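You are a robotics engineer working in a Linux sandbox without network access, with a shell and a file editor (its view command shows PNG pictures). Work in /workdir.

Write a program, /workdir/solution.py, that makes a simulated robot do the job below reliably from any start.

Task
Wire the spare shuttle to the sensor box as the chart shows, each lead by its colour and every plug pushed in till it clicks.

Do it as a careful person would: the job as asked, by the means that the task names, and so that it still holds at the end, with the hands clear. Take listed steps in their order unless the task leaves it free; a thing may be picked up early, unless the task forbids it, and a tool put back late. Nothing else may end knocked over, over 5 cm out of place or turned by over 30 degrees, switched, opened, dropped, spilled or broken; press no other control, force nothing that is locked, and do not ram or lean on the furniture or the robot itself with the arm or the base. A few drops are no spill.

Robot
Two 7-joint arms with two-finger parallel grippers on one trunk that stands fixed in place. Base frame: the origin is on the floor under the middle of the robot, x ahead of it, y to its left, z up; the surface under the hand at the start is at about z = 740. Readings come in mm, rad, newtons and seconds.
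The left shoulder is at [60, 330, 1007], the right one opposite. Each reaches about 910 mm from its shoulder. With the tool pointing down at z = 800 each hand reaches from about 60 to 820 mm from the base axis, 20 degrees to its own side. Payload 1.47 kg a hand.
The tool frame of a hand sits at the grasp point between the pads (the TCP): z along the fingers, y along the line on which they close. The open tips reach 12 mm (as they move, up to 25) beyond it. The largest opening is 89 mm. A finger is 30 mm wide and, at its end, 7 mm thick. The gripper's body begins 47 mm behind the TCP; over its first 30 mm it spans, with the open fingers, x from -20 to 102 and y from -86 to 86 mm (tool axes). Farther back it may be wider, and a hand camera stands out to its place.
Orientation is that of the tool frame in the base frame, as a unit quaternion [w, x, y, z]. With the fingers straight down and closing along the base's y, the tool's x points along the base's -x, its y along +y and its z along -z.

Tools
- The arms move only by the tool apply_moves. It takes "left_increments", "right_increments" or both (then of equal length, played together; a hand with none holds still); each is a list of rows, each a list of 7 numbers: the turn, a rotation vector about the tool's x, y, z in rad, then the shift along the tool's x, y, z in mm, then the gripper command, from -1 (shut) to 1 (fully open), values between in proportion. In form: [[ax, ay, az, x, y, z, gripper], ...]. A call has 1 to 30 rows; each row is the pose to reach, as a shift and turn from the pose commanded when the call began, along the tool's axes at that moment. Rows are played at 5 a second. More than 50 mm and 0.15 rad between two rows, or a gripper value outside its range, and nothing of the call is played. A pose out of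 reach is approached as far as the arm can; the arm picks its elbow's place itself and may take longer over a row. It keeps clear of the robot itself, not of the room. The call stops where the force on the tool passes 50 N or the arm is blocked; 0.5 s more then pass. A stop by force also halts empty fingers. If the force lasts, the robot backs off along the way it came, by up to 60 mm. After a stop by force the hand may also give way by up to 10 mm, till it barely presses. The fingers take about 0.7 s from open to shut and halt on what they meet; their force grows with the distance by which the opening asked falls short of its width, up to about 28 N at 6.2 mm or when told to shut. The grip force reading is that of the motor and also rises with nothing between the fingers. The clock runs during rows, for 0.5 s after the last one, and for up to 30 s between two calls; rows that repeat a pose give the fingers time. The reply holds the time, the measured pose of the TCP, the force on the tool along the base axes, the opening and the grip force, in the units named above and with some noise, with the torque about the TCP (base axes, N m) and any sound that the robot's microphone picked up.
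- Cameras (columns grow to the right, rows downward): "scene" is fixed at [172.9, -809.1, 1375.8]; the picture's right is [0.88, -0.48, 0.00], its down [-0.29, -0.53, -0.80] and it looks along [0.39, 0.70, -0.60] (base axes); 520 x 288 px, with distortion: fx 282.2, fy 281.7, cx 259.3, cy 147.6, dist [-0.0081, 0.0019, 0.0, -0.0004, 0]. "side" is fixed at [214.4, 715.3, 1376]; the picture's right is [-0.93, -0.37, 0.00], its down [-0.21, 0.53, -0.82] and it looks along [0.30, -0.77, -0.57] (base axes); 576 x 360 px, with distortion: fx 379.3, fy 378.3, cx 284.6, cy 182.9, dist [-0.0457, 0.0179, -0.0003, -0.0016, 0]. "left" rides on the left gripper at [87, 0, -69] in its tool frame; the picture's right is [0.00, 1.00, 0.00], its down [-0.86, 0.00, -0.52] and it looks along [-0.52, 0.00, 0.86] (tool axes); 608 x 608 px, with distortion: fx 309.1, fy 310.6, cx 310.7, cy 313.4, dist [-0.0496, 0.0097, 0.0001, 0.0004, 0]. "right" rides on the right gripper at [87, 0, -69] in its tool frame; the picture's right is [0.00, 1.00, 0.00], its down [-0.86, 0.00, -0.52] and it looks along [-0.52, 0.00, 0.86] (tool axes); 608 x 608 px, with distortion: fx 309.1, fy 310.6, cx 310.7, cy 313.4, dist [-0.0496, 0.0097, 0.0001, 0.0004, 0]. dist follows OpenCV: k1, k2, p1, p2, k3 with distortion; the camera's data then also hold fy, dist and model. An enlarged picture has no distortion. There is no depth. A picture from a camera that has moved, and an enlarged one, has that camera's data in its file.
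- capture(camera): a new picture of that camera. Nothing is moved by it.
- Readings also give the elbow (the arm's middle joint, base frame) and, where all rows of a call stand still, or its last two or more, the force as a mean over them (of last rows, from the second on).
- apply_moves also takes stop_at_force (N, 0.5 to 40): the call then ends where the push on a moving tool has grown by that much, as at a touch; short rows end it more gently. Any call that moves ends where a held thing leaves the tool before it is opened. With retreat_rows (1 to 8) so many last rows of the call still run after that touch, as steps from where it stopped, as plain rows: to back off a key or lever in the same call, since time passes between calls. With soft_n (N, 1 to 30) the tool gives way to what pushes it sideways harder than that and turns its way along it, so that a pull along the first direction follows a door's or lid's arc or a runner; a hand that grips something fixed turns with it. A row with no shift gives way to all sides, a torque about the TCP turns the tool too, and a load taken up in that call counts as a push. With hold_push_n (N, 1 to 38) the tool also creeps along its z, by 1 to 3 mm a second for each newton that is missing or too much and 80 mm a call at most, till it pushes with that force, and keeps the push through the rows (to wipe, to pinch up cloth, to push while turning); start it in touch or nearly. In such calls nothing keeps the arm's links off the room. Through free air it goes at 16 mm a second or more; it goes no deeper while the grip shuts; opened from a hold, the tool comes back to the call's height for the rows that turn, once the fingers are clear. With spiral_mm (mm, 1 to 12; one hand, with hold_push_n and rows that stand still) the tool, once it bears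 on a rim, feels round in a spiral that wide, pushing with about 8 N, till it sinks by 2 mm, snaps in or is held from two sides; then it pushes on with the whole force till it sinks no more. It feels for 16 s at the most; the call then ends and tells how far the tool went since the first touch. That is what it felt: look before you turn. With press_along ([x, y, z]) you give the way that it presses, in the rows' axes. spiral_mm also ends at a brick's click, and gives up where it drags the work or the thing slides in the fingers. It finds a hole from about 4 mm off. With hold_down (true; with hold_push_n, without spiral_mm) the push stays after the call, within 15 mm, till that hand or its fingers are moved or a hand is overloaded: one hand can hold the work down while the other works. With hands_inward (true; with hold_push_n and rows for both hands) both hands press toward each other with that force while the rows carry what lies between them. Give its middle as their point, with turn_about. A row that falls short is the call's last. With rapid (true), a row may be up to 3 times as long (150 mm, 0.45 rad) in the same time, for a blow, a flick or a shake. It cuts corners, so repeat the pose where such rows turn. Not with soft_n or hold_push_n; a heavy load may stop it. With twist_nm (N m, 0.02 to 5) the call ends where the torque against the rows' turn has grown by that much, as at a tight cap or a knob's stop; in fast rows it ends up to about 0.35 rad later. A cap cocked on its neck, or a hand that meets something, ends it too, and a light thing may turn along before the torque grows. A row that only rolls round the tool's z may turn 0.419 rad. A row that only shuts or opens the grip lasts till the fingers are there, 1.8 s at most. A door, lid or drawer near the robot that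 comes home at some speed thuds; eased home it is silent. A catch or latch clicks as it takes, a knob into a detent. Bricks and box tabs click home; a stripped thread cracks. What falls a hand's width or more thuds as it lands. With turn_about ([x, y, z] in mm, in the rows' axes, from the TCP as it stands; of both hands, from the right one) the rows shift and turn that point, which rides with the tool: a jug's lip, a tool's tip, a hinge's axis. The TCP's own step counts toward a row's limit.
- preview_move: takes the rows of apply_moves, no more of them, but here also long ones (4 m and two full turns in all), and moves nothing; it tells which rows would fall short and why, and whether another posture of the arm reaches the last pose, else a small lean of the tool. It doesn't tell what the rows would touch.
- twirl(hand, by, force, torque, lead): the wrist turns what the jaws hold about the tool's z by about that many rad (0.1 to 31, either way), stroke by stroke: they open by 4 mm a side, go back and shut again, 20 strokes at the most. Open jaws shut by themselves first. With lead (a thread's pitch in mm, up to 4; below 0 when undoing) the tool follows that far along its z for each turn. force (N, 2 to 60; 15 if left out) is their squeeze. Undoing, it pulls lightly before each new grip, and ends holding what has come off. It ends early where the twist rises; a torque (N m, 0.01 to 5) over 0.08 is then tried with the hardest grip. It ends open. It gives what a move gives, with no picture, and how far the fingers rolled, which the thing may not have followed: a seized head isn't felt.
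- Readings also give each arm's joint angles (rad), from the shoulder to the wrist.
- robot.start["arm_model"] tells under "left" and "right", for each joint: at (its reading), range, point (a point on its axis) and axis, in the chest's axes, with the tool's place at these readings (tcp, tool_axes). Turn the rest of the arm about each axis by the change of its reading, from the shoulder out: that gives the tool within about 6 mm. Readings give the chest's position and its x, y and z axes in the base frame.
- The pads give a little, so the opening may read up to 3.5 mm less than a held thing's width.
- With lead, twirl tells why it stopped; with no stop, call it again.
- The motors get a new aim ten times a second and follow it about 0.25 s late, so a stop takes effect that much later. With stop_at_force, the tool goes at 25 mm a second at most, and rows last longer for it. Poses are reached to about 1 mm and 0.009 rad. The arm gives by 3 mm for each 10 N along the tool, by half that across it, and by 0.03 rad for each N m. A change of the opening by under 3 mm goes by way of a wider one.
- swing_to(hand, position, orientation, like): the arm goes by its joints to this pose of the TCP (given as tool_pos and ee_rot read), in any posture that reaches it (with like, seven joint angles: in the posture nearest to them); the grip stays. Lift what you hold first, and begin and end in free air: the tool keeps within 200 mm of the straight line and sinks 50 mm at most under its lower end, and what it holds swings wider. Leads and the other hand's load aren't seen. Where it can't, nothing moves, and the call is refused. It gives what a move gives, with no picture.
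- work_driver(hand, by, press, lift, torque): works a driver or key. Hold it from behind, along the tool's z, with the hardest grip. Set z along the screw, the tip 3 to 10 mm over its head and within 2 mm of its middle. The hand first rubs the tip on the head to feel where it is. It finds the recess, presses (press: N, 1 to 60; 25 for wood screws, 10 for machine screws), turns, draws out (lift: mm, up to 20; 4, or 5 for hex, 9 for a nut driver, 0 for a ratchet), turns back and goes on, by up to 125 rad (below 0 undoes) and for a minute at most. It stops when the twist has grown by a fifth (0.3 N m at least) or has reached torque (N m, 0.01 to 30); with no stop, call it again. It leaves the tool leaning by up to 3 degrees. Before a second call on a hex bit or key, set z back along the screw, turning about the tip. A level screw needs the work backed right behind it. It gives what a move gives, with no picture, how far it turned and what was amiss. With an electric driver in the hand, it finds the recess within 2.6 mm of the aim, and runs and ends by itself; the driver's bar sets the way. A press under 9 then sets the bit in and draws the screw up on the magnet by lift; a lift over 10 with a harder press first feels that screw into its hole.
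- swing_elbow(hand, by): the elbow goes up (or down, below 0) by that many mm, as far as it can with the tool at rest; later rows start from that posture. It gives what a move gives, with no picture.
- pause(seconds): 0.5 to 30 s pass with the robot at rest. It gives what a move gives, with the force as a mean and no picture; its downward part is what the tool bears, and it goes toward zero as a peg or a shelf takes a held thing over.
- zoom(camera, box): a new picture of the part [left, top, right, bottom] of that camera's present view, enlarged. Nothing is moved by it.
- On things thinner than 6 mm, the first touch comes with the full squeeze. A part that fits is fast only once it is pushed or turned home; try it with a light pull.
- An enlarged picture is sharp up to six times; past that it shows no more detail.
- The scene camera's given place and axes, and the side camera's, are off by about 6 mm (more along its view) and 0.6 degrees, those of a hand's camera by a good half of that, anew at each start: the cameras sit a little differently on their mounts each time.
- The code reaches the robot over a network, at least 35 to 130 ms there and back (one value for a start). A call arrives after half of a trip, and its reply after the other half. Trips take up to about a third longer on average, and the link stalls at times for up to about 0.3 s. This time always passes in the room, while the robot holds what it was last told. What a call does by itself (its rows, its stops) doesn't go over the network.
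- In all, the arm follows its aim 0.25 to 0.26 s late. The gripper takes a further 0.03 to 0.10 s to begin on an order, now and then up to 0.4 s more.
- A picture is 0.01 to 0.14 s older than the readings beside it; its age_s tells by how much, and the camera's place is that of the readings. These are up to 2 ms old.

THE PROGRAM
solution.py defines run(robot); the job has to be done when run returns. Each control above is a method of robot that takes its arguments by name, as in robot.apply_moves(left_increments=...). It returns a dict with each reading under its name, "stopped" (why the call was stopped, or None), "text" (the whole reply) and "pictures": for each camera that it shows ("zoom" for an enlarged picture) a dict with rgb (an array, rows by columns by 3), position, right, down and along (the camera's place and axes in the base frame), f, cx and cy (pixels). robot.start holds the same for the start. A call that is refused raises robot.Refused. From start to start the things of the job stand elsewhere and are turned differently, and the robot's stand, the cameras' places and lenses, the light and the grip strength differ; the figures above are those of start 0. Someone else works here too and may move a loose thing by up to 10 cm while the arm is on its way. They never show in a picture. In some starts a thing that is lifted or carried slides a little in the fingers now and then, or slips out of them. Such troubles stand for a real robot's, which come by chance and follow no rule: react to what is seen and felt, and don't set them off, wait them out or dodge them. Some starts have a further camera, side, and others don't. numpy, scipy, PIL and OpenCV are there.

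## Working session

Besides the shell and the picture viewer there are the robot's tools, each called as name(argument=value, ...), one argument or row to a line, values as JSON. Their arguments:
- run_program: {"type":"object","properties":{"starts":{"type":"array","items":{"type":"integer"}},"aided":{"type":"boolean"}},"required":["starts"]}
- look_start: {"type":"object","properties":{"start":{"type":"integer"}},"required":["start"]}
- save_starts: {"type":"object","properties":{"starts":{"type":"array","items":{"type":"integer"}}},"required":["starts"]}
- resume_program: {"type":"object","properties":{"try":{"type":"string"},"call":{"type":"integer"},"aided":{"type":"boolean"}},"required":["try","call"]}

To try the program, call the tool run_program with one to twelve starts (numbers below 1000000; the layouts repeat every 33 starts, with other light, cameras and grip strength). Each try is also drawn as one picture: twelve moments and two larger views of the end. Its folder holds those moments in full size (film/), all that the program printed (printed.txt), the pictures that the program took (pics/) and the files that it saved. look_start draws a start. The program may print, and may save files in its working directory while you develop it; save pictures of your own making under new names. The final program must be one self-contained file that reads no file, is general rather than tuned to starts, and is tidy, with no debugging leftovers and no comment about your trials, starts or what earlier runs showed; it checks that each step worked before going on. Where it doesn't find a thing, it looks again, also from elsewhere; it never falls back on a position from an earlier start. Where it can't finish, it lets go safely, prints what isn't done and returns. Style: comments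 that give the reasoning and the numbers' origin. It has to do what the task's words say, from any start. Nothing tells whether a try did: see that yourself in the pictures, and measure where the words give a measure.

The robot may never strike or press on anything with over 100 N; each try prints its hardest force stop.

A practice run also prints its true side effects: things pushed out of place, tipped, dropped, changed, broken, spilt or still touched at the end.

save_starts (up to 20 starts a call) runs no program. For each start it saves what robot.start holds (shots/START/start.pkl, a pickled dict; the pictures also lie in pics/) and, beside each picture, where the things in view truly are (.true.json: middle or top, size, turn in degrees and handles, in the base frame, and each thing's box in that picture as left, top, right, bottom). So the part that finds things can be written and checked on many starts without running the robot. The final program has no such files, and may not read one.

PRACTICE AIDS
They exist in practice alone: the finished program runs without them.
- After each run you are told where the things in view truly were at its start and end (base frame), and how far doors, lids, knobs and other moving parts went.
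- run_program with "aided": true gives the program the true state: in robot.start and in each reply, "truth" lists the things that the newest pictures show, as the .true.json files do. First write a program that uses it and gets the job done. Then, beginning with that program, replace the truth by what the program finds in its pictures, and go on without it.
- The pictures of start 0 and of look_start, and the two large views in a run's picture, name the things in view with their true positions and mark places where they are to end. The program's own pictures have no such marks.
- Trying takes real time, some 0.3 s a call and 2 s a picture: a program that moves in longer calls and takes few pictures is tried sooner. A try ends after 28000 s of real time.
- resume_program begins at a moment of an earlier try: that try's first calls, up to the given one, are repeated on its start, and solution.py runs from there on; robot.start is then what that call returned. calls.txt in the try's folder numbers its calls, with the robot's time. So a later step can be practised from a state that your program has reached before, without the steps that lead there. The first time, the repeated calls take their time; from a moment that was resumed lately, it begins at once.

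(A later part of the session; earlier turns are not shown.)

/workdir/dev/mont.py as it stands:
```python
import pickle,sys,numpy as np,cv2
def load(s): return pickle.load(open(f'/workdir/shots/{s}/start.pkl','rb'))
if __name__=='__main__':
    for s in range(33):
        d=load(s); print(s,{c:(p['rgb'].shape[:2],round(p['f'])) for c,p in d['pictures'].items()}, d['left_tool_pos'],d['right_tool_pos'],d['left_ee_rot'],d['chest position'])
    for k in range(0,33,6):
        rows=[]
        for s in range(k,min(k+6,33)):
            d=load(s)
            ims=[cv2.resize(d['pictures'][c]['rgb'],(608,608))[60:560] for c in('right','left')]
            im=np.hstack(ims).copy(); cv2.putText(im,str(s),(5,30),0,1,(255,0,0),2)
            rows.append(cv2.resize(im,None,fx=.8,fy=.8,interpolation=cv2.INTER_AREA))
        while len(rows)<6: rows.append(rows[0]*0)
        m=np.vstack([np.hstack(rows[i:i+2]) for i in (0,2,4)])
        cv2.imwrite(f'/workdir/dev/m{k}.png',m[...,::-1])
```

View /workdir/dev/m0.png

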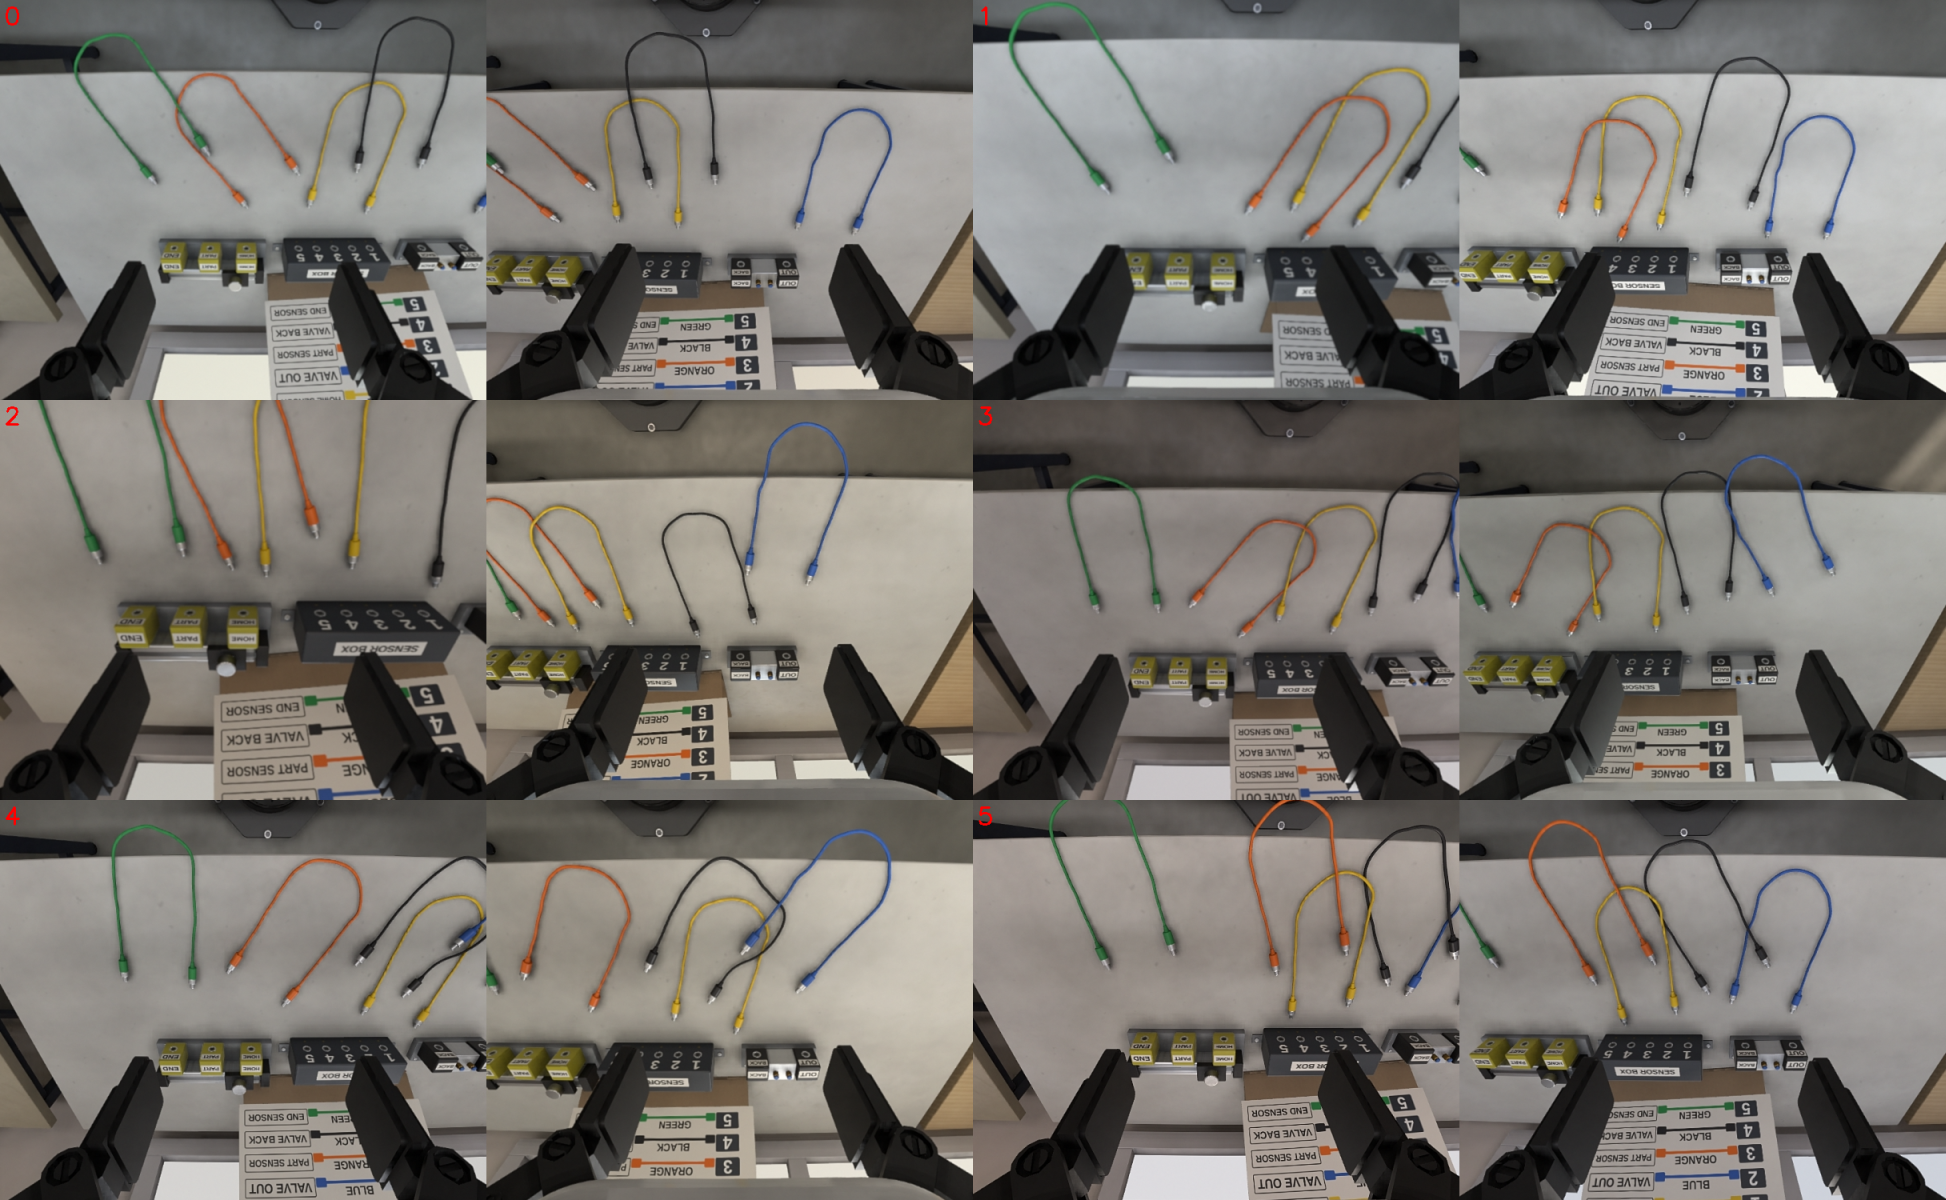

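```bash
cd /workdir; cat > dev/lay.py <<'E'
import json,glob,numpy as np
for s in range(33):
    T={}
    for f in glob.glob(f'shots/{s}/pics/*.true.json'):
        for t in json.load(open(f))['things']:
            if 'plug' in t['name']: T[(t['name'][:3],tuple(t['centre']))]=t
            elif 'lead' not in t['name']: print('other',t)
    print(s,len(T),' '.join(f"{k[0][:3]}({k[1][0]:.0f},{k[1][1]:.0f},{k[1][2]:.0f};{t['yaw']+90:.0f})" for k,t in sorted(T.items(),key=lambda kv:kv[0][1][1])))
E
python3 dev/lay.py; python3 - <<'E'
import sys; sys.path.insert(0,'/workdir/dev')
from mont import *
ims=[]
for s in range(6,33):
    d=load(s); im=d['pictures']['side']['rgb'].copy(); cv2.putText(im,str(s),(5,30),0,1,(255,0,0),2); ims.append(cv2.resize(im,(384,240),interpolation=cv2.INTER_AREA))
while len(ims)%5: ims.append(ims[0]*0)
cv2.imwrite('/workdir/dev/sides.png',np.vstack([np.hstack(ims[i:i+5]) for i in range(0,len(ims),5)])[...,::-1])
E
```

```text
0 10 gre(521,-470,747;29) gre(460,-357,748;29) ora(578,-288,747;37) ora(500,-186,747;37) yel(571,-139,747;-7) bla(490,-58,747;3) yel(586,-12,747;-7) bla(480,69,747;0) blu(587,242,747;-6) blu(601,369,747;-6)
1 10 gre(539,-330,747;25) gre(484,-215,747;25) ora(580,-72,747;-29) yel(572,3,747;-16) ora(643,39,747;-29) yel(608,126,747;-16) bla(526,186,747;-14) bla(556,310,747;-14) blu(627,349,747;-2) blu(631,477,747;-2)
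other {'name': 'wiring chart', 'centre': [885.0, 87.0, 899.0], 'size': [420.0, 192.0, 317.0], 'yaw': -83.0, 'tilt': 0, 'foot_top_z': [740.0, 1057.0], 'box': [286, -5, 472, 124]}
other {'name': 'wiring chart', 'centre': [885.0, 87.0, 899.0], 'size': [420.0, 192.0, 317.0], 'yaw': -83.0, 'tilt': 0, 'foot_top_z': [740.0, 1057.0], 'box': [-8, 116, 187, 296]}
other {'name': 'wiring chart', 'centre': [885.0, 87.0, 899.0], 'size': [420.0, 192.0, 317.0], 'yaw': -83.0, 'tilt': 0, 'foot_top_z': [740.0, 1057.0], 'box': [265, 371, 629, 597]}
other {'name': 'wiring chart', 'centre': [885.0, 87.0, 899.0], 'size': [420.0, 192.0, 317.0], 'yaw': -83.0, 'tilt': 0, 'foot_top_z': [740.0, 1057.0], 'box': [88, 395, 306, 538]}
2 10 gre(593,-291,747;5) gre(581,-164,747;5) ora(604,-100,747;22) yel(613,-43,747;6) ora(556,19,747;22) yel(599,84,747;6) bla(631,222,747;14) blu(480,336,747;-7) bla(599,346,747;14) blu(502,455,747;-10)
3 10 gre(546,-523,747;1) gre(544,-395,747;1) ora(537,-314,747;-38) ora(614,-212,747;-36) yel(569,-144,748;-5) yel(598,-21,747;-8) bla(551,45,747;8) bla(519,134,747;-3) blu(511,213,747;30) blu(468,326,747;35)
4 10 gre(470,-310,747;-7) gre(485,-184,747;-7) ora(459,-105,747;-34) ora(529,2,747;-34) bla(444,129,747;-31) yel(547,159,747;-15) bla(510,238,747;-31) yel(581,283,747;-15) blu(413,301,748;-36) blu(487,406,747;-36)
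5 10 gre(473,-444,747;13) gre(445,-320,747;13) ora(484,-134,747;17) yel(579,-88,747;5) ora(443,-15,748;22) yel(551,24,747;4) bla(506,82,747;30) blu(525,144,747;-10) bla(450,192,748;33) blu(548,270,747;-10)
6 10 gre(427,-325,747;-17) gre(465,-204,747;-17) ora(504,-89,747;14) yel(579,-4,747;11) ora(475,34,747;16) bla(459,89,747;-19) yel(554,122,747;11) bla(501,210,747;-19) blu(488,275,747;-32) blu(555,384,747;-32)
other {'name': 'wiring chart', 'centre': [761.0, 12.0, 899.0], 'size': [420.0, 192.0, 317.0], 'yaw': -90.0, 'tilt': 0, 'foot_top_z': [740.0, 1057.0], 'box': [292, -4, 498, 179]}
other {'name': 'wiring chart', 'centre': [761.0, 12.0, 899.0], 'size': [420.0, 192.0, 317.0], 'yaw': -90.0, 'tilt': 0, 'foot_top_z': [740.0, 1057.0], 'box': [87, 26, 215, 162]}
other {'name': 'wiring chart', 'centre': [761.0, 12.0, 899.0], 'size': [420.0, 192.0, 317.0], 'yaw': -90.0, 'tilt': 0, 'foot_top_z': [740.0, 1057.0], 'box': [222, 365, 564, 552]}
other {'name': 'wiring chart', 'centre': [761.0, 12.0, 899.0], 'size': [420.0, 192.0, 317.0], 'yaw': -90.0, 'tilt': 0, 'foot_top_z': [740.0, 1057.0], 'box': [80, 372, 328, 557]}
7 10 gre(407,-364,747;-20) gre(452,-244,747;-20) ora(433,-173,747;-3) ora(440,-45,747;-3) yel(408,17,747;-29) bla(396,102,747;-24) yel(469,129,747;-29) bla(447,218,747;-24) blu(478,379,747;28) blu(418,491,747;28)
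8 10 gre(505,-498,747;-2) gre(510,-370,747;-2) ora(481,-306,747;13) ora(453,-181,747;13) yel(467,-133,747;4) yel(459,-6,747;4) bla(523,29,747;1) blu(451,70,747;-12) bla(521,157,747;1) blu(467,197,747;-11)
9 10 gre(424,-459,747;-37) gre(503,-357,747;-38) ora(447,-175,747;19) yel(476,-85,747;8) ora(380,-54,748;29) bla(523,-24,747;-10) yel(491,44,747;7) bla(550,101,747;-11) blu(423,164,747;5) blu(413,290,747;5)
10 10 gre(536,-346,747;3) gre(530,-218,747;3) ora(548,-182,747;0) ora(548,-54,747;0) yel(529,-4,747;5) yel(518,124,747;5) bla(500,160,747;-6) bla(514,287,747;-6) blu(588,390,747;-26) blu(645,505,747;-26)
11 10 gre(588,-260,747;15) gre(554,-136,747;15) ora(515,-94,747;-9) yel(610,9,747;8) ora(533,30,747;-8) yel(593,135,747;8) bla(554,208,747;-23) bla(604,326,747;-23) blu(607,402,747;-17) blu(646,524,747;-17)
12 10 gre(601,-367,747;1) gre(598,-239,747;1) yel(609,-129,747;-5) ora(513,-97,748;7) yel(622,-2,747;-5) ora(498,28,747;8) bla(610,137,747;14) bla(578,261,747;14) blu(598,353,747;-35) blu(670,458,747;-35)
13 10 gre(515,-251,747;-5) gre(526,-123,747;-5) ora(495,-58,748;38) yel(492,16,747;12) ora(423,43,748;46) bla(416,100,747;-3) yel(470,142,747;4) bla(429,227,747;-4) blu(390,346,747;-13) blu(418,469,747;-13)
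14 10 gre(589,-386,747;-2) gre(594,-258,747;-2) ora(525,-186,747;-12) yel(578,-107,747;-2) ora(552,-61,747;-12) yel(582,22,747;-2) bla(505,64,747;15) blu(586,140,747;1) bla(472,187,747;15) blu(584,268,747;1)
other {'name': 'wiring chart', 'centre': [795.0, 133.0, 899.0], 'size': [420.0, 192.0, 317.0], 'yaw': -85.0, 'tilt': 0, 'foot_top_z': [740.0, 1057.0], 'box': [263, -5, 443, 117]}
other {'name': 'wiring chart', 'centre': [795.0, 133.0, 899.0], 'size': [420.0, 192.0, 317.0], 'yaw': -85.0, 'tilt': 0, 'foot_top_z': [740.0, 1057.0], 'box': [65, 67, 185, 231]}
other {'name': 'wiring chart', 'centre': [795.0, 133.0, 899.0], 'size': [420.0, 192.0, 317.0], 'yaw': -85.0, 'tilt': 0, 'foot_top_z': [740.0, 1057.0], 'box': [299, 366, 629, 615]}
other {'name': 'wiring chart', 'centre': [795.0, 133.0, 899.0], 'size': [420.0, 192.0, 317.0], 'yaw': -85.0, 'tilt': 0, 'foot_top_z': [740.0, 1057.0], 'box': [48, 370, 346, 539]}
15 10 gre(388,-283,747;-9) gre(408,-158,747;-9) ora(421,14,747;29) yel(492,62,747;14) ora(358,125,747;29) bla(457,133,747;10) yel(461,188,747;14) bla(434,258,747;10) blu(365,390,747;-26) blu(420,505,747;-26)
16 10 gre(621,-468,747;-6) gre(632,-341,747;-2) ora(591,-273,747;31) ora(521,-165,747;34) yel(623,-82,747;-8) yel(641,45,747;-8) bla(501,64,747;-17) bla(538,186,747;-17) blu(625,305,747;-9) blu(646,431,747;-9)
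17 10 gre(547,-277,747;18) gre(508,-156,747;18) ora(525,-20,747;-21) ora(571,99,747;-21) bla(495,140,748;21) yel(641,158,747;18) bla(451,260,747;20) yel(602,279,747;18) blu(603,435,747;20) blu(560,555,747;20)
18 10 gre(626,-247,747;-4) gre(634,-119,747;-4) ora(464,-50,748;-23) yel(630,24,747;37) ora(514,68,748;-24) yel(552,126,747;37) bla(527,186,747;-35) bla(599,292,747;-33) blu(483,339,747;-14) blu(515,463,747;-15)
19 10 gre(469,-370,747;-6) gre(483,-244,747;-6) ora(554,-220,747;-18) ora(594,-99,747;-18) yel(554,-47,747;-7) yel(570,81,747;-7) bla(578,124,747;4) blu(528,194,747;32) bla(576,251,747;1) blu(452,297,747;33)
20 10 gre(464,-384,747;-5) gre(475,-257,747;-4) ora(487,-197,747;16) ora(451,-74,747;16) yel(516,56,747;7) bla(486,129,747;-21) yel(520,188,747;12) blu(395,229,748;-17) bla(542,253,747;-20) blu(431,358,747;-15)
21 10 gre(532,-388,747;-1) gre(535,-260,747;-1) yel(485,-80,747;-11) ora(436,-30,748;27) yel(510,46,747;-11) ora(387,89,747;27) bla(549,186,747;18) blu(380,262,747;-23) bla(510,308,747;18) blu(430,379,747;-23)
22 10 gre(553,-370,747;-32) gre(620,-261,747;-32) ora(577,-125,747;-24) ora(629,-7,747;-25) yel(598,42,748;0) bla(527,130,747;-6) yel(597,170,747;-5) bla(556,260,747;-6) blu(532,327,747;-19) blu(575,448,747;-19)
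23 10 gre(547,-310,747;16) gre(513,-187,747;16) ora(586,-179,747;7) yel(594,-127,747;1) ora(570,-52,747;7) yel(592,1,747;1) bla(434,44,747;-37) bla(510,147,747;-37) blu(450,303,747;-5) blu(461,428,747;-5)
24 10 gre(544,-452,747;28) gre(483,-340,747;28) ora(477,-262,747;-28) ora(538,-149,747;-28) yel(559,10,747;14) bla(464,82,748;-21) yel(522,136,747;14) blu(472,154,747;-26) bla(513,205,747;-20) blu(531,266,747;-28)
25 10 gre(493,-378,747;-24) gre(546,-261,747;-24) ora(610,-118,747;16) yel(573,-33,747;1) ora(529,21,748;27) bla(533,55,747;25) yel(579,97,747;-3) bla(464,143,747;21) blu(470,208,747;-14) blu(501,331,747;-14)
26 10 gre(570,-375,747;25) gre(516,-259,747;25) ora(498,-124,747;-23) ora(549,-7,747;-23) yel(540,93,747;-6) bla(451,210,748;-33) yel(553,223,747;-15) blu(448,300,747;2) bla(513,328,747;-23) blu(399,424,747;-1)
27 10 gre(504,-366,747;20) ora(608,-303,747;-22) gre(460,-247,747;20) yel(572,-229,747;-18) ora(655,-184,747;-22) yel(613,-108,747;-18) bla(621,33,747;-3) blu(635,111,747;30) bla(633,164,747;2) blu(556,223,747;32)
28 10 gre(502,-335,747;18) gre(463,-214,747;18) ora(537,-50,747;-9) yel(535,0,747;-7) ora(580,74,747;-10) yel(546,128,747;-3) bla(473,198,747;-22) bla(521,317,747;-22) blu(593,393,747;9) blu(572,519,747;9)
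29 10 gre(414,-422,747;2) gre(409,-294,747;2) ora(414,-202,747;-2) ora(418,-73,748;-3) yel(453,-29,747;27) bla(483,57,747;1) yel(394,85,748;30) bla(480,185,747;1) blu(381,312,747;-27) blu(438,426,747;-27)
30 10 gre(475,-395,747;-2) gre(480,-267,747;-2) ora(373,-207,747;-39) yel(516,-156,747;-4) ora(452,-109,748;-33) bla(539,-71,747;6) yel(519,-26,747;-10) bla(526,56,747;5) blu(374,209,747;-36) blu(448,313,747;-36)
31 10 gre(487,-263,747;35) gre(413,-158,747;35) ora(478,-93,747;30) yel(547,-38,747;-22) ora(415,19,748;31) bla(539,29,747;-18) yel(595,81,747;-22) bla(578,149,747;-20) blu(564,206,747;6) blu(530,330,747;16)
other {'name': 'wiring chart', 'centre': [780.0, 107.0, 899.0], 'size': [420.0, 192.0, 317.0], 'yaw': -91.0, 'tilt': 0, 'foot_top_z': [740.0, 1057.0], 'box': [316, 66, 419, 196]}
other {'name': 'wiring chart', 'centre': [780.0, 107.0, 899.0], 'size': [420.0, 192.0, 317.0], 'yaw': -91.0, 'tilt': 0, 'foot_top_z': [740.0, 1057.0], 'box': [319, 72, 420, 213]}
other {'name': 'wiring chart', 'centre': [780.0, 107.0, 899.0], 'size': [420.0, 192.0, 317.0], 'yaw': -91.0, 'tilt': 0, 'foot_top_z': [740.0, 1057.0], 'box': [341, 378, 608, 536]}
other {'name': 'wiring chart', 'centre': [780.0, 107.0, 899.0], 'size': [420.0, 192.0, 317.0], 'yaw': -91.0, 'tilt': 0, 'foot_top_z': [740.0, 1057.0], 'box': [-2, 364, 360, 582]}
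32 10 gre(494,-394,747;-22) gre(541,-275,747;-22) ora(440,-210,747;-9) yel(511,-136,747;-13) ora(460,-85,747;-6) yel(538,-11,747;-13) bla(451,22,748;6) bla(420,152,747;9) blu(438,309,747;-27) blu(495,423,747;-27)
```

View /workdir/dev/sides.png

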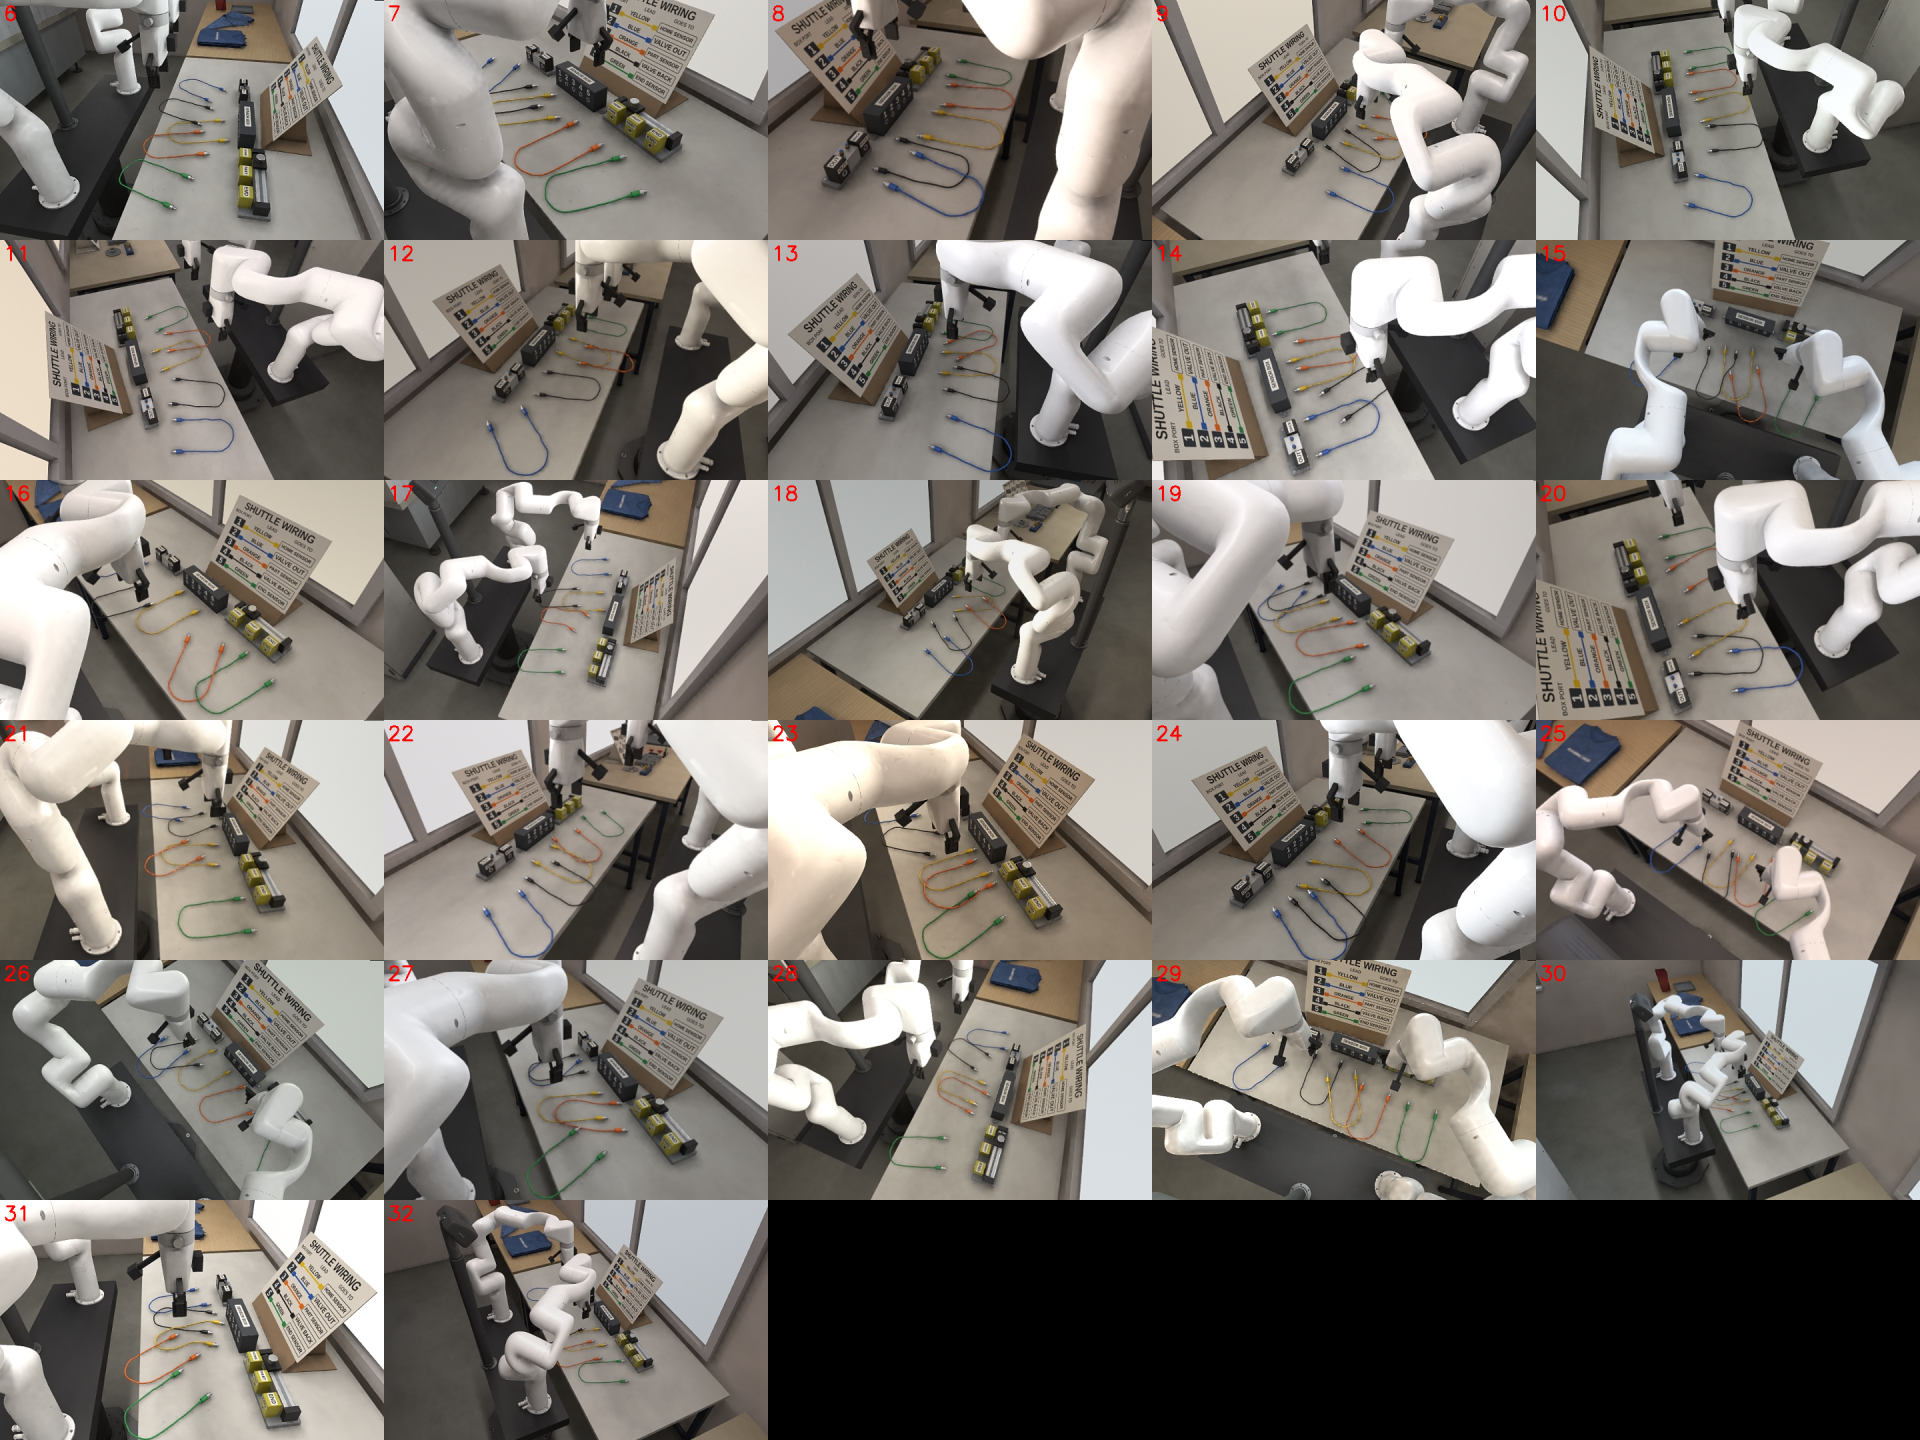

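```bash
cd /workdir; cat > dev/lib0.py <<'E'
import numpy as np, cv2, pickle, json
from scipy.spatial.transform import Rotation as Rot
def quatR(q): return Rot.from_quat([q[1],q[2],q[3],q[0]]).as_matrix()
def Rquat(R):
    q=Rot.from_matrix(R).as_quat(); return [float(q[3]),float(q[0]),float(q[1]),float(q[2])]
DOWN=np.diag([-1.,1,-1])
def tool(yaw=0.,pitch=0.,roll=0.):
    # pitch>0: fingers point forward (camera looks more level)
    return Rot.from_euler('z',yaw).as_matrix()@Rot.from_euler('y',-pitch).as_matrix()@Rot.from_euler('x',roll).as_matrix()@DOWN
class Arm:
    def __init__(s,robot,side):
        s.r=robot;s.side=side;s.last=robot.start
        s.p=np.array(s.last[side+'_tool_pos'],float);s.R=quatR(s.last[side+'_ee_rot']);s.g=1.
    def meas(s): return np.array(s.last[s.side+'_tool_pos'],float),quatR(s.last[s.side+'_ee_rot'])
    def rows(s,p,R,g,step=45,rstep=.13,hold=0):
        d=s.R.T@(np.array(p,float)-s.p); rv=Rot.from_matrix(s.R.T@R).as_rotvec()
        n=max(1,int(np.ceil(max(np.linalg.norm(d)/step,np.linalg.norm(rv)/rstep))))
        rows=[[*map(float,rv*k/n),*map(float,d*k/n),float(g)] for k in range(1,n+1)]
        return rows+[rows[-1]]*hold
    def go(s,p=None,R=None,g=None,step=45,hold=0,**kw):
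        p=s.p if p is None else np.array(p,float); R=s.R if R is None else R; g=s.g if g is None else g
        rep=s.r.apply_moves(**{s.side+'_increments':s.rows(p,R,g,step,hold=hold)},**kw)
        s.last=rep; s.g=g
        if rep['stopped']: s.p,s.R=s.meas()
        else: s.p,s.R=p,R
        return rep
def save(name,pic):
    pickle.dump(pic,open(name+'.pkl','wb'))
E
cat dev/lib0.py > solution.py; cat >> solution.py <<'E'
def run(robot):
    print(json.dumps(robot.start.get('truth'))[:3000])
    L=Arm(robot,'left');R=Arm(robot,'right')
    r=L.go([380,380,1000],tool())
    print(r['text']); print(r.keys(), r['pictures'].keys())
    r=R.go([500,-50,930],tool(0,0.3)); print(r['text'])
    r=robot.capture(camera='right'); print(r['text']); save('a0',r['pictures']['right'])
    r=R.go([570,-10,830],tool(0,0.3)); print(r['text'])
    r=robot.capture(camera='right'); save('a1',r['pictures']['right'])
    r=robot.zoom(camera='right',box=[200,250,420,470]); print(r['text']); save('a2',r['pictures']['zoom']); print({k:v for k,v in r['pictures']['zoom'].items() if k!='rgb'},r['pictures']['zoom']['rgb'].shape)
    r=R.go([586,-12,790],tool(-.12,0.0)); print(r['text'])
    r=robot.capture(camera='right'); save('a3',r['pictures']['right'])
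    r=robot.zoom(camera='right',box=[230,200,390,360]); save('a4',r['pictures']['zoom'])
    r=R.go([560,-250,860],tool(0,0.3)); print(r['text'])
    r=robot.capture(camera='right'); save('a5',r['pictures']['right'])
    r=L.go([560,200,860],tool(0,0.3)); print(r['text'])
    r=robot.capture(camera='left'); save('a6',r['pictures']['left'])
    r=L.go([500,150,1000],tool(0,0.8)); print(r['text'])
    r=robot.capture(camera='left'); save('a7',r['pictures']['left'])
E
```

```text
(no output)
```

run_program(
  starts=[0],
  aided=true,
)

```text
start 0: the program ran to its end; ended at 13 s after 15 calls; force stops 0; side effects: none; picture: runs/003_start0/film.png
truly, at the start (base frame, mm): yellow lead middle [442.0, -60.0, 743.0]; yellow plug middle [586.0, -12.0, 747.0], turned -97.0 degrees; yellow plug middle [571.0, -139.0, 747.0], turned -97.0 degrees; blue lead middle [457.0, 321.0, 743.0]; blue plug middle [601.0, 369.0, 747.0], turned -96.0 degrees; blue plug middle [587.0, 242.0, 747.0], turned -96.0 degrees; orange lead middle [430.0, -321.0, 743.0]; orange plug middle [500.0, -186.0, 747.0], turned -53.0 degrees; orange plug middle [578.0, -288.0, 747.0], turned -53.0 degrees; black lead middle [348.0, -1.0, 740.0]; black plug middle [480.0, 69.0, 747.0], turned -90.0 degrees; black plug middle [490.0, -58.0, 747.0], turned -87.0 degrees; green lead middle [370.0, -481.0, 741.0]; green plug middle [460.0, -357.0, 748.0], turned -61.0 degrees; green plug middle [521.0, -470.0, 747.0], turned -61.0 degrees
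truly, at the end (base frame, mm): yellow lead middle [442.0, -60.0, 743.0]; yellow plug middle [586.0, -12.0, 747.0], turned -97.0 degrees; yellow plug middle [571.0, -139.0, 747.0], turned -97.0 degrees; blue lead middle [457.0, 321.0, 743.0]; blue plug middle [601.0, 369.0, 747.0], turned -96.0 degrees; blue plug middle [587.0, 242.0, 747.0], turned -96.0 degrees; orange lead middle [430.0, -321.0, 743.0]; orange plug middle [500.0, -186.0, 747.0], turned -53.0 degrees; orange plug middle [578.0, -288.0, 747.0], turned -53.0 degrees; black lead middle [348.0, -1.0, 740.0]; black plug middle [480.0, 69.0, 747.0], turned -90.0 degrees; black plug middle [490.0, -58.0, 747.0], turned -87.0 degrees; green lead middle [370.0, -481.0, 741.0]; green plug middle [460.0, -357.0, 748.0], turned -61.0 degrees; green plug middle [521.0, -470.0, 747.0], turned -61.0 degrees; wiring chart middle [885.0, -15.0, 899.0], turned -85.0 degrees
osition: [0.1, 0.0, 1007.1]
chest axes: [[1.0, 0.0, -0.0001], [0.0, 1.0, 0.0], [0.0001, 0.0, 1.0]]
clock: 9.2
left_tool_pos: [379.4, 379.5, 1002.2]
left_ee_rot: [0.0, 0.0, 1.0, 0.0]
left_ft_force: [-0.4, 0.4, 0.9]
left_wrist_torque: [0.04, 0.0, -0.01]
left_gripper_width: 88.7
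left_finger_force: 0.1
left_joint angles: [0.627, -0.67, -0.62, 2.41, -0.382, 1.323, -2.927]
left_elbow: [-41.7, 441.5, 1263.7]
right_tool_pos: [557.6, -252.0, 854.9]
right_ee_rot: [0.151, -0.002, 0.988, -0.001]
right_ft_force: [-1.3, 0.0, -1.2]
right_wrist_torque: [-0.01, -0.04, -0.01]
right_gripper_width: 89.1
right_finger_force: 0.1
right_joint angles: [0.887, 0.162, -0.71, 2.36, 0.127, 0.363, -3.058]
right_elbow: [141.8, -284.1, 1291.3]
right joints allow a turn about the tool's z of: [6.283, 0.0]
chest position: [-0.0, -0.1, 1007.1]
chest axes: [[1.0, -0.0001, 0.0001], [0.0001, 1.0, 0.0], [-0.0001, 0.0, 1.0]]
clock: 11.4
left_tool_pos: [558.4, 200.9, 859.9]
left_ee_rot: [0.147, 0.0, 0.989, 0.002]
left_ft_force: [-0.7, 0.4, -0.6]
left_wrist_torque: [0.01, -0.01, -0.03]
left_gripper_width: 88.7
left_finger_force: 0.0
left_joint angles: [0.892, 0.178, -0.618, 2.304, 0.038, 0.41, -2.88]
left_elbow: [144.1, 276.0, 1289.9]
right_tool_pos: [558.4, -251.3, 854.7]
right_ee_rot: [0.15, 0.0, 0.989, -0.001]
right_ft_force: [0.4, -0.5, 0.1]
right_wrist_torque: [-0.03, -0.01, 0.0]
right_gripper_width: 89.1
right_finger_force: 0.0
right_joint angles: [0.887, 0.164, -0.709, 2.356, 0.129, 0.367, -3.056]
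right_elbow: [143.0, -281.4, 1290.1]
left joints allow a turn about the tool's z of: [0.175, -6.283]
chest position: [0.1, -0.1, 1007.1]
chest axes: [[1.0, -0.0001, 0.0001], [0.0001, 1.0, 0.0], [-0.0001, 0.0, 1.0]]
clock: 12.9
left_tool_pos: [500.1, 151.0, 997.4]
left_ee_rot: [0.389, -0.001, 0.921, 0.0]
left_ft_force: [-0.4, -0.5, 0.0]
left_wrist_torque: [0.02, 0.0, -0.02]
left_gripper_width: 88.7
left_finger_force: 0.0
left_joint angles: [0.869, -0.372, -0.424, 2.534, -1.237, 0.468, -1.71]
left_elbow: [40.4, 388.8, 1298.9]
right_tool_pos: [558.5, -251.0, 854.6]
right_ee_rot: [0.15, 0.0, 0.989, -0.001]
right_ft_force: [0.9, 0.4, -0.8]
right_wrist_torque: [0.01, 0.01, -0.02]
right_gripper_width: 89.1
right_finger_force: 0.0
right_joint angles: [0.887, 0.164, -0.709, 2.356, 0.129, 0.368, -3.056]
right_elbow: [143.0, -281.4, 1290.1]
left joints allow a turn about the tool's z of: [1.396, -6.283]
chest position: [0.1, 0.0, 1007.1]
chest axes: [[1.0, 0.0001, 0.0], [-0.0001, 1.0, 0.0], [0.0, 0.0, 1.0]]
```

```bash
cd /workdir/runs/003_start0; ls . pics film; cat calls.txt; head -c 9000 printed.txt | tail -c 6000
```

```text
.:
a0.pkl
a1.pkl
a2.pkl
a3.pkl
a4.pkl
a5.pkl
a6.pkl
a7.pkl
calls.txt
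film
film.png
pics
printed.txt
solution.py

film:
00_0s.png
01_0s.png
02_5s.png
03_5s.png
04_5s.png
05_5s.png
06_11s.png
07_11s.png
08_11s.png
09_11s.png
10_13s.png
11_13s.png

pics:
000_left.json
000_left.png
000_right.json
000_right.png
000_scene.json
000_scene.png
000_side.json
000_side.png
003_right.json
003_right.png
006_right.json
006_right.png
007_zoom.json
007_zoom.png
009_right.json
009_right.png
010_zoom.json
010_zoom.png
012_right.json
012_right.png
015_left.json
015_left.png
017_left.json
017_left.png
1 2.0 s apply_moves
2 4.2 s apply_moves
3 4.3 s capture
4 5.5 s apply_moves
5 5.6 s capture
6 5.7 s zoom
7 6.9 s apply_moves
8 7.0 s capture
9 7.1 s zoom
10 9.2 s apply_moves
11 9.2 s capture
12 11.4 s apply_moves
13 11.5 s capture
14 12.9 s apply_moves
15 13.0 s capture
ool_pos: [412.2, -274.0, 1122.4]
right_ee_rot: [0.0, 0.0, 1.0, 0.0]
right_ft_force: [0.4, 0.0, 0.6]
right_wrist_torque: [0.0, 0.01, -0.01]
right_gripper_width: 89.1
right_finger_force: 0.0
right_joint angles: [1.457, -0.74, -0.817, 1.944, -0.52, 1.731, -2.443]
right_elbow: [82.1, -503.4, 1248.0]
left joints allow a turn about the tool's z of: [1.047, -6.283]
chest position: [0.1, -0.1, 1007.1]
chest axes: [[1.0, 0.0, 0.0], [0.0, 1.0, 0.0001], [0.0, -0.0001, 1.0]]
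dict_keys(['stopped', 'text', 'clock', 'left_tool_pos', 'left_ee_rot', 'left_ft_force', 'left_wrist_torque', 'left_gripper_width', 'left_finger_force', 'left_joint angles', 'left_elbow', 'right_tool_pos', 'right_ee_rot', 'right_ft_force', 'right_wrist_torque', 'right_gripper_width', 'right_finger_force', 'right_joint angles', 'right_elbow', "left joints allow a turn about the tool's z of", 'chest position', 'chest axes', 'truth', 'pictures']) dict_keys([])
clock: 4.2
left_tool_pos: [379.4, 379.3, 1002.2]
left_ee_rot: [0.0, 0.0, 1.0, 0.0]
left_ft_force: [-0.2, -0.1, -1.3]
left_wrist_torque: [-0.02, 0.0, -0.01]
left_gripper_width: 88.7
left_finger_force: 0.0
left_joint angles: [0.627, -0.67, -0.62, 2.41, -0.382, 1.323, -2.925]
left_elbow: [-43.7, 443.4, 1262.9]
right_tool_pos: [502.0, -48.4, 930.8]
right_ee_rot: [0.146, 0.001, 0.989, -0.001]
right_ft_force: [0.1, -0.1, 1.0]
right_wrist_torque: [0.04, 0.0, 0.0]
right_gripper_width: 89.1
right_finger_force: 0.0
right_joint angles: [1.864, 0.222, -1.285, 2.154, 0.07, 0.684, -2.576]
right_elbow: [86.7, -242.3, 1289.1]
right joints allow a turn about the tool's z of: [6.283, -0.524]
chest position: [0.2, 0.0, 1007.1]
chest axes: [[1.0, 0.0, -0.0001], [0.0, 1.0, 0.0], [0.0001, 0.0, 1.0]]
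taken
clock: 5.5
left_tool_pos: [379.4, 379.7, 1002.1]
left_ee_rot: [0.001, 0.0, 1.0, 0.0]
left_ft_force: [-0.7, -0.1, -0.4]
left_wrist_torque: [-0.01, 0.01, -0.02]
left_gripper_width: 88.7
left_finger_force: 0.0
left_joint angles: [0.625, -0.672, -0.62, 2.41, -0.382, 1.323, -2.927]
left_elbow: [-43.7, 443.4, 1262.9]
right_tool_pos: [571.4, -7.1, 830.3]
right_ee_rot: [0.149, 0.0, 0.989, 0.0]
right_ft_force: [0.7, 0.5, 0.2]
right_wrist_torque: [-0.03, 0.01, 0.0]
right_gripper_width: 89.1
right_finger_force: 0.0
right_joint angles: [1.33, 0.642, -0.799, 1.894, 0.48, 0.574, -2.827]
right_elbow: [144.3, -138.0, 1219.9]
right joints allow a turn about the tool's z of: [6.283, -1.047]
chest position: [0.1, 0.0, 1007.1]
chest axes: [[1.0, 0.0, 0.0], [0.0, 1.0, -0.0001], [0.0, 0.0001, 1.0]]
2.71 times; it has an f, cx and cy of its own
{'position': array([467.7,  -7.7, 870.3]), 'right': array([-0.0011,  1.    ,  0.0016]), 'down': array([ 6.646e-01, -5.000e-04,  7.472e-01]), 'along': array([ 0.7472,  0.0019, -0.6646]), 'f': 839.0, 'cx': 306.1, 'cy': 174.9, 'age_s': 0.035} (608, 608, 3)
clock: 6.9
left_tool_pos: [379.4, 379.6, 1002.1]
left_ee_rot: [0.0, 0.0, 1.0, 0.0]
left_ft_force: [0.6, -0.5, 1.0]
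left_wrist_torque: [0.0, 0.02, -0.02]
left_gripper_width: 88.7
left_finger_force: 0.0
left_joint angles: [0.627, -0.67, -0.62, 2.41, -0.382, 1.323, -2.927]
left_elbow: [-43.7, 443.4, 1262.9]
right_tool_pos: [586.0, -11.7, 789.5]
right_ee_rot: [-0.002, 0.059, 0.998, 0.0]
right_ft_force: [0.6, -0.2, 0.7]
right_wrist_torque: [-0.02, 0.0, 0.0]
right_gripper_width: 89.1
right_finger_force: 0.1
right_joint angles: [1.038, 0.815, -0.646, 1.552, 0.562, 0.969, -2.805]
right_elbow: [209.9, -136.4, 1180.2]
right joints allow a turn about the tool's z of: [6.109, -1.047]
chest position: [0.1, 0.0, 1007.1]
chest axes: [[1.0, 0.0, -0.0001], [0.0, 1.0, 0.0], [0.0001, 0.0, 1.0]]
clock: 9.2
left_tool_pos: [379.4, 379.5, 1002.2]
left_ee_rot: [0.0, 0.0, 1.0, 0.0]
left_ft_force: [-0.4, 0.4, 0.9]
left_wrist_torque: [0.04, 0.0, -0.01]
left_gripper_width: 88.7
left_finger_force: 0.1
left_joint angles: [0.627, -0.67, -0.62, 2.41, -0.382, 1.323, -2.927]
left_elbow: [-41.7, 441.5, 1263.7]
right_tool_pos: [557.6, -252.0, 854.9]
right_ee_rot: [0.151, -0.002, 0.988, -0.001]
right_ft_force: [-1.3, 0.0, -1.2]
right_wrist_torque: [-0.01, -0.04, -0.01]
right_gripper_width: 89.1
right_finger_force: 0.1
right_joint angles: [0.887, 0.162, -0.71, 2.36, 0.127, 0.363, -3.058]
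right_elbow: [141.8, -284.1, 1291.3]
right joints allow a turn about the tool's z of: [6.283, 0.0]
chest position: [-0.0, -0.1, 1007.1]
chest axes: [[1.0, -0.0001, 0.0001], [0.0001, 1.0, 0.0], [-0.0001, 0.0, 1.0]]
clock: 11.4
left_tool_pos: [558.4, 200.9, 859.9]
left_ee_rot: [0.147, 0.0, 0.989, 0.002]
left_ft_force: [-0.7, 0.4, -0.6]
left_wrist_torque: [0.01, -0.01, -0.03]
left_gripper_width: 88.7
left_finger_force: 0.0
left_joint angles: [0.892, 0.178, -0.618, 2.304, 0.038, 0.41, -2.88]
left_elbow: [144.1, 276.0, 1289.9]
right_tool_pos: [558.4, -251.3, 854.7]
right_ee_rot: [0.15, 0.0, 0.989, -0.001]
right_ft_force: [0.4, -0.5, 0.1]
right_wrist_torque: [-0.03, -0.01, 0.0]
right_gripper_width: 89.1
right_finger_force: 0.0
right_joint angles: [0.887, 0.164, -0.709, 2.356, 0.129, 0.367, -3.056]
right_elbow: [143.0, -281.4, 1290.1]
left joints allow a turn about the tool's z of: [0.175, -6.283]
chest position: [0.1, -0.1, 1007.1]
chest axes: [[1.0, -0.0001, 0.0001], [0.0001, 1.0, 0.0], [-0.0001, 0.0, 1.0]]
clock: 12.9
left_tool_pos: [500.1, 151.0, 997.4]
left_ee_rot: [0.389, -0.001, 0.921, 0.0]
left_ft_force: [-0.4, -0.5, 0.0]
left_wrist_torque: [0.02, 0.0, -0.02]
left_gripper_width: 88.7
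left_finger_force: 0.0
left_joint angles: [0.869, -0.372, -0.424, 2.534, -1.237, 0.468, -1.71]
left_elbow: [40.4, 388.8, 1298.9]
right_tool_pos: [558.5, -251.0, 854.6]
right_ee_rot: [0.15, 0.0, 0.989, -0.001]
right_ft_force: [0.9, 0.4, -0.8]
right_wrist_torque: [0.01, 0.01, -0.02]
right_gripper_width: 89.1
right_finger_force: 0.0
right_joint angles: [0.887, 0.164, -0.709, 2.356, 0.129, 0.368, -3.056]
right_elbow: [143.0, -281.4, 1290.1]
left joints allow a turn about the tool's z of: [1.396, -6.283]
chest position: [0.1, 0.0, 1007.1]
chest axes: [[1.0, 0.0001, 0.0], [-0.0001, 1.0, 0.0], [0.0, 0.0, 1.0]]
```

```bash
cd /workdir; cat > dev/grid.py <<'E'
import sys,cv2,numpy as np
# grid.py out cols scale files...
out,cols,sc=sys.argv[1],int(sys.argv[2]),float(sys.argv[3])
ims=[cv2.imread(f) for f in sys.argv[4:]]
h=max(i.shape[0] for i in ims);w=max(i.shape[1] for i in ims)
o=[]
for f,i in zip(sys.argv[4:],ims):
    c=np.zeros((h,w,3),np.uint8);c[:i.shape[0],:i.shape[1]]=i
    c=cv2.resize(c,None,fx=sc,fy=sc,interpolation=cv2.INTER_AREA if sc<1 else cv2.INTER_CUBIC)
    cv2.putText(c,f.split('/')[-1][:-4],(3,14),0,.5,(0,0,255),1);o.append(c)
while len(o)%cols:o.append(o[0]*0)
cv2.imwrite(out,np.vstack([np.hstack(o[i:i+cols]) for i in range(0,len(o),cols)]))
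E
P=runs/003_start0/pics; python3 dev/grid.py dev/g.png 3 1 $P/003_right.png $P/006_right.png $P/007_zoom.png $P/009_right.png $P/010_zoom.png $P/012_right.png $P/015_left.png $P/017_left.png
```

```text
(no output)
```

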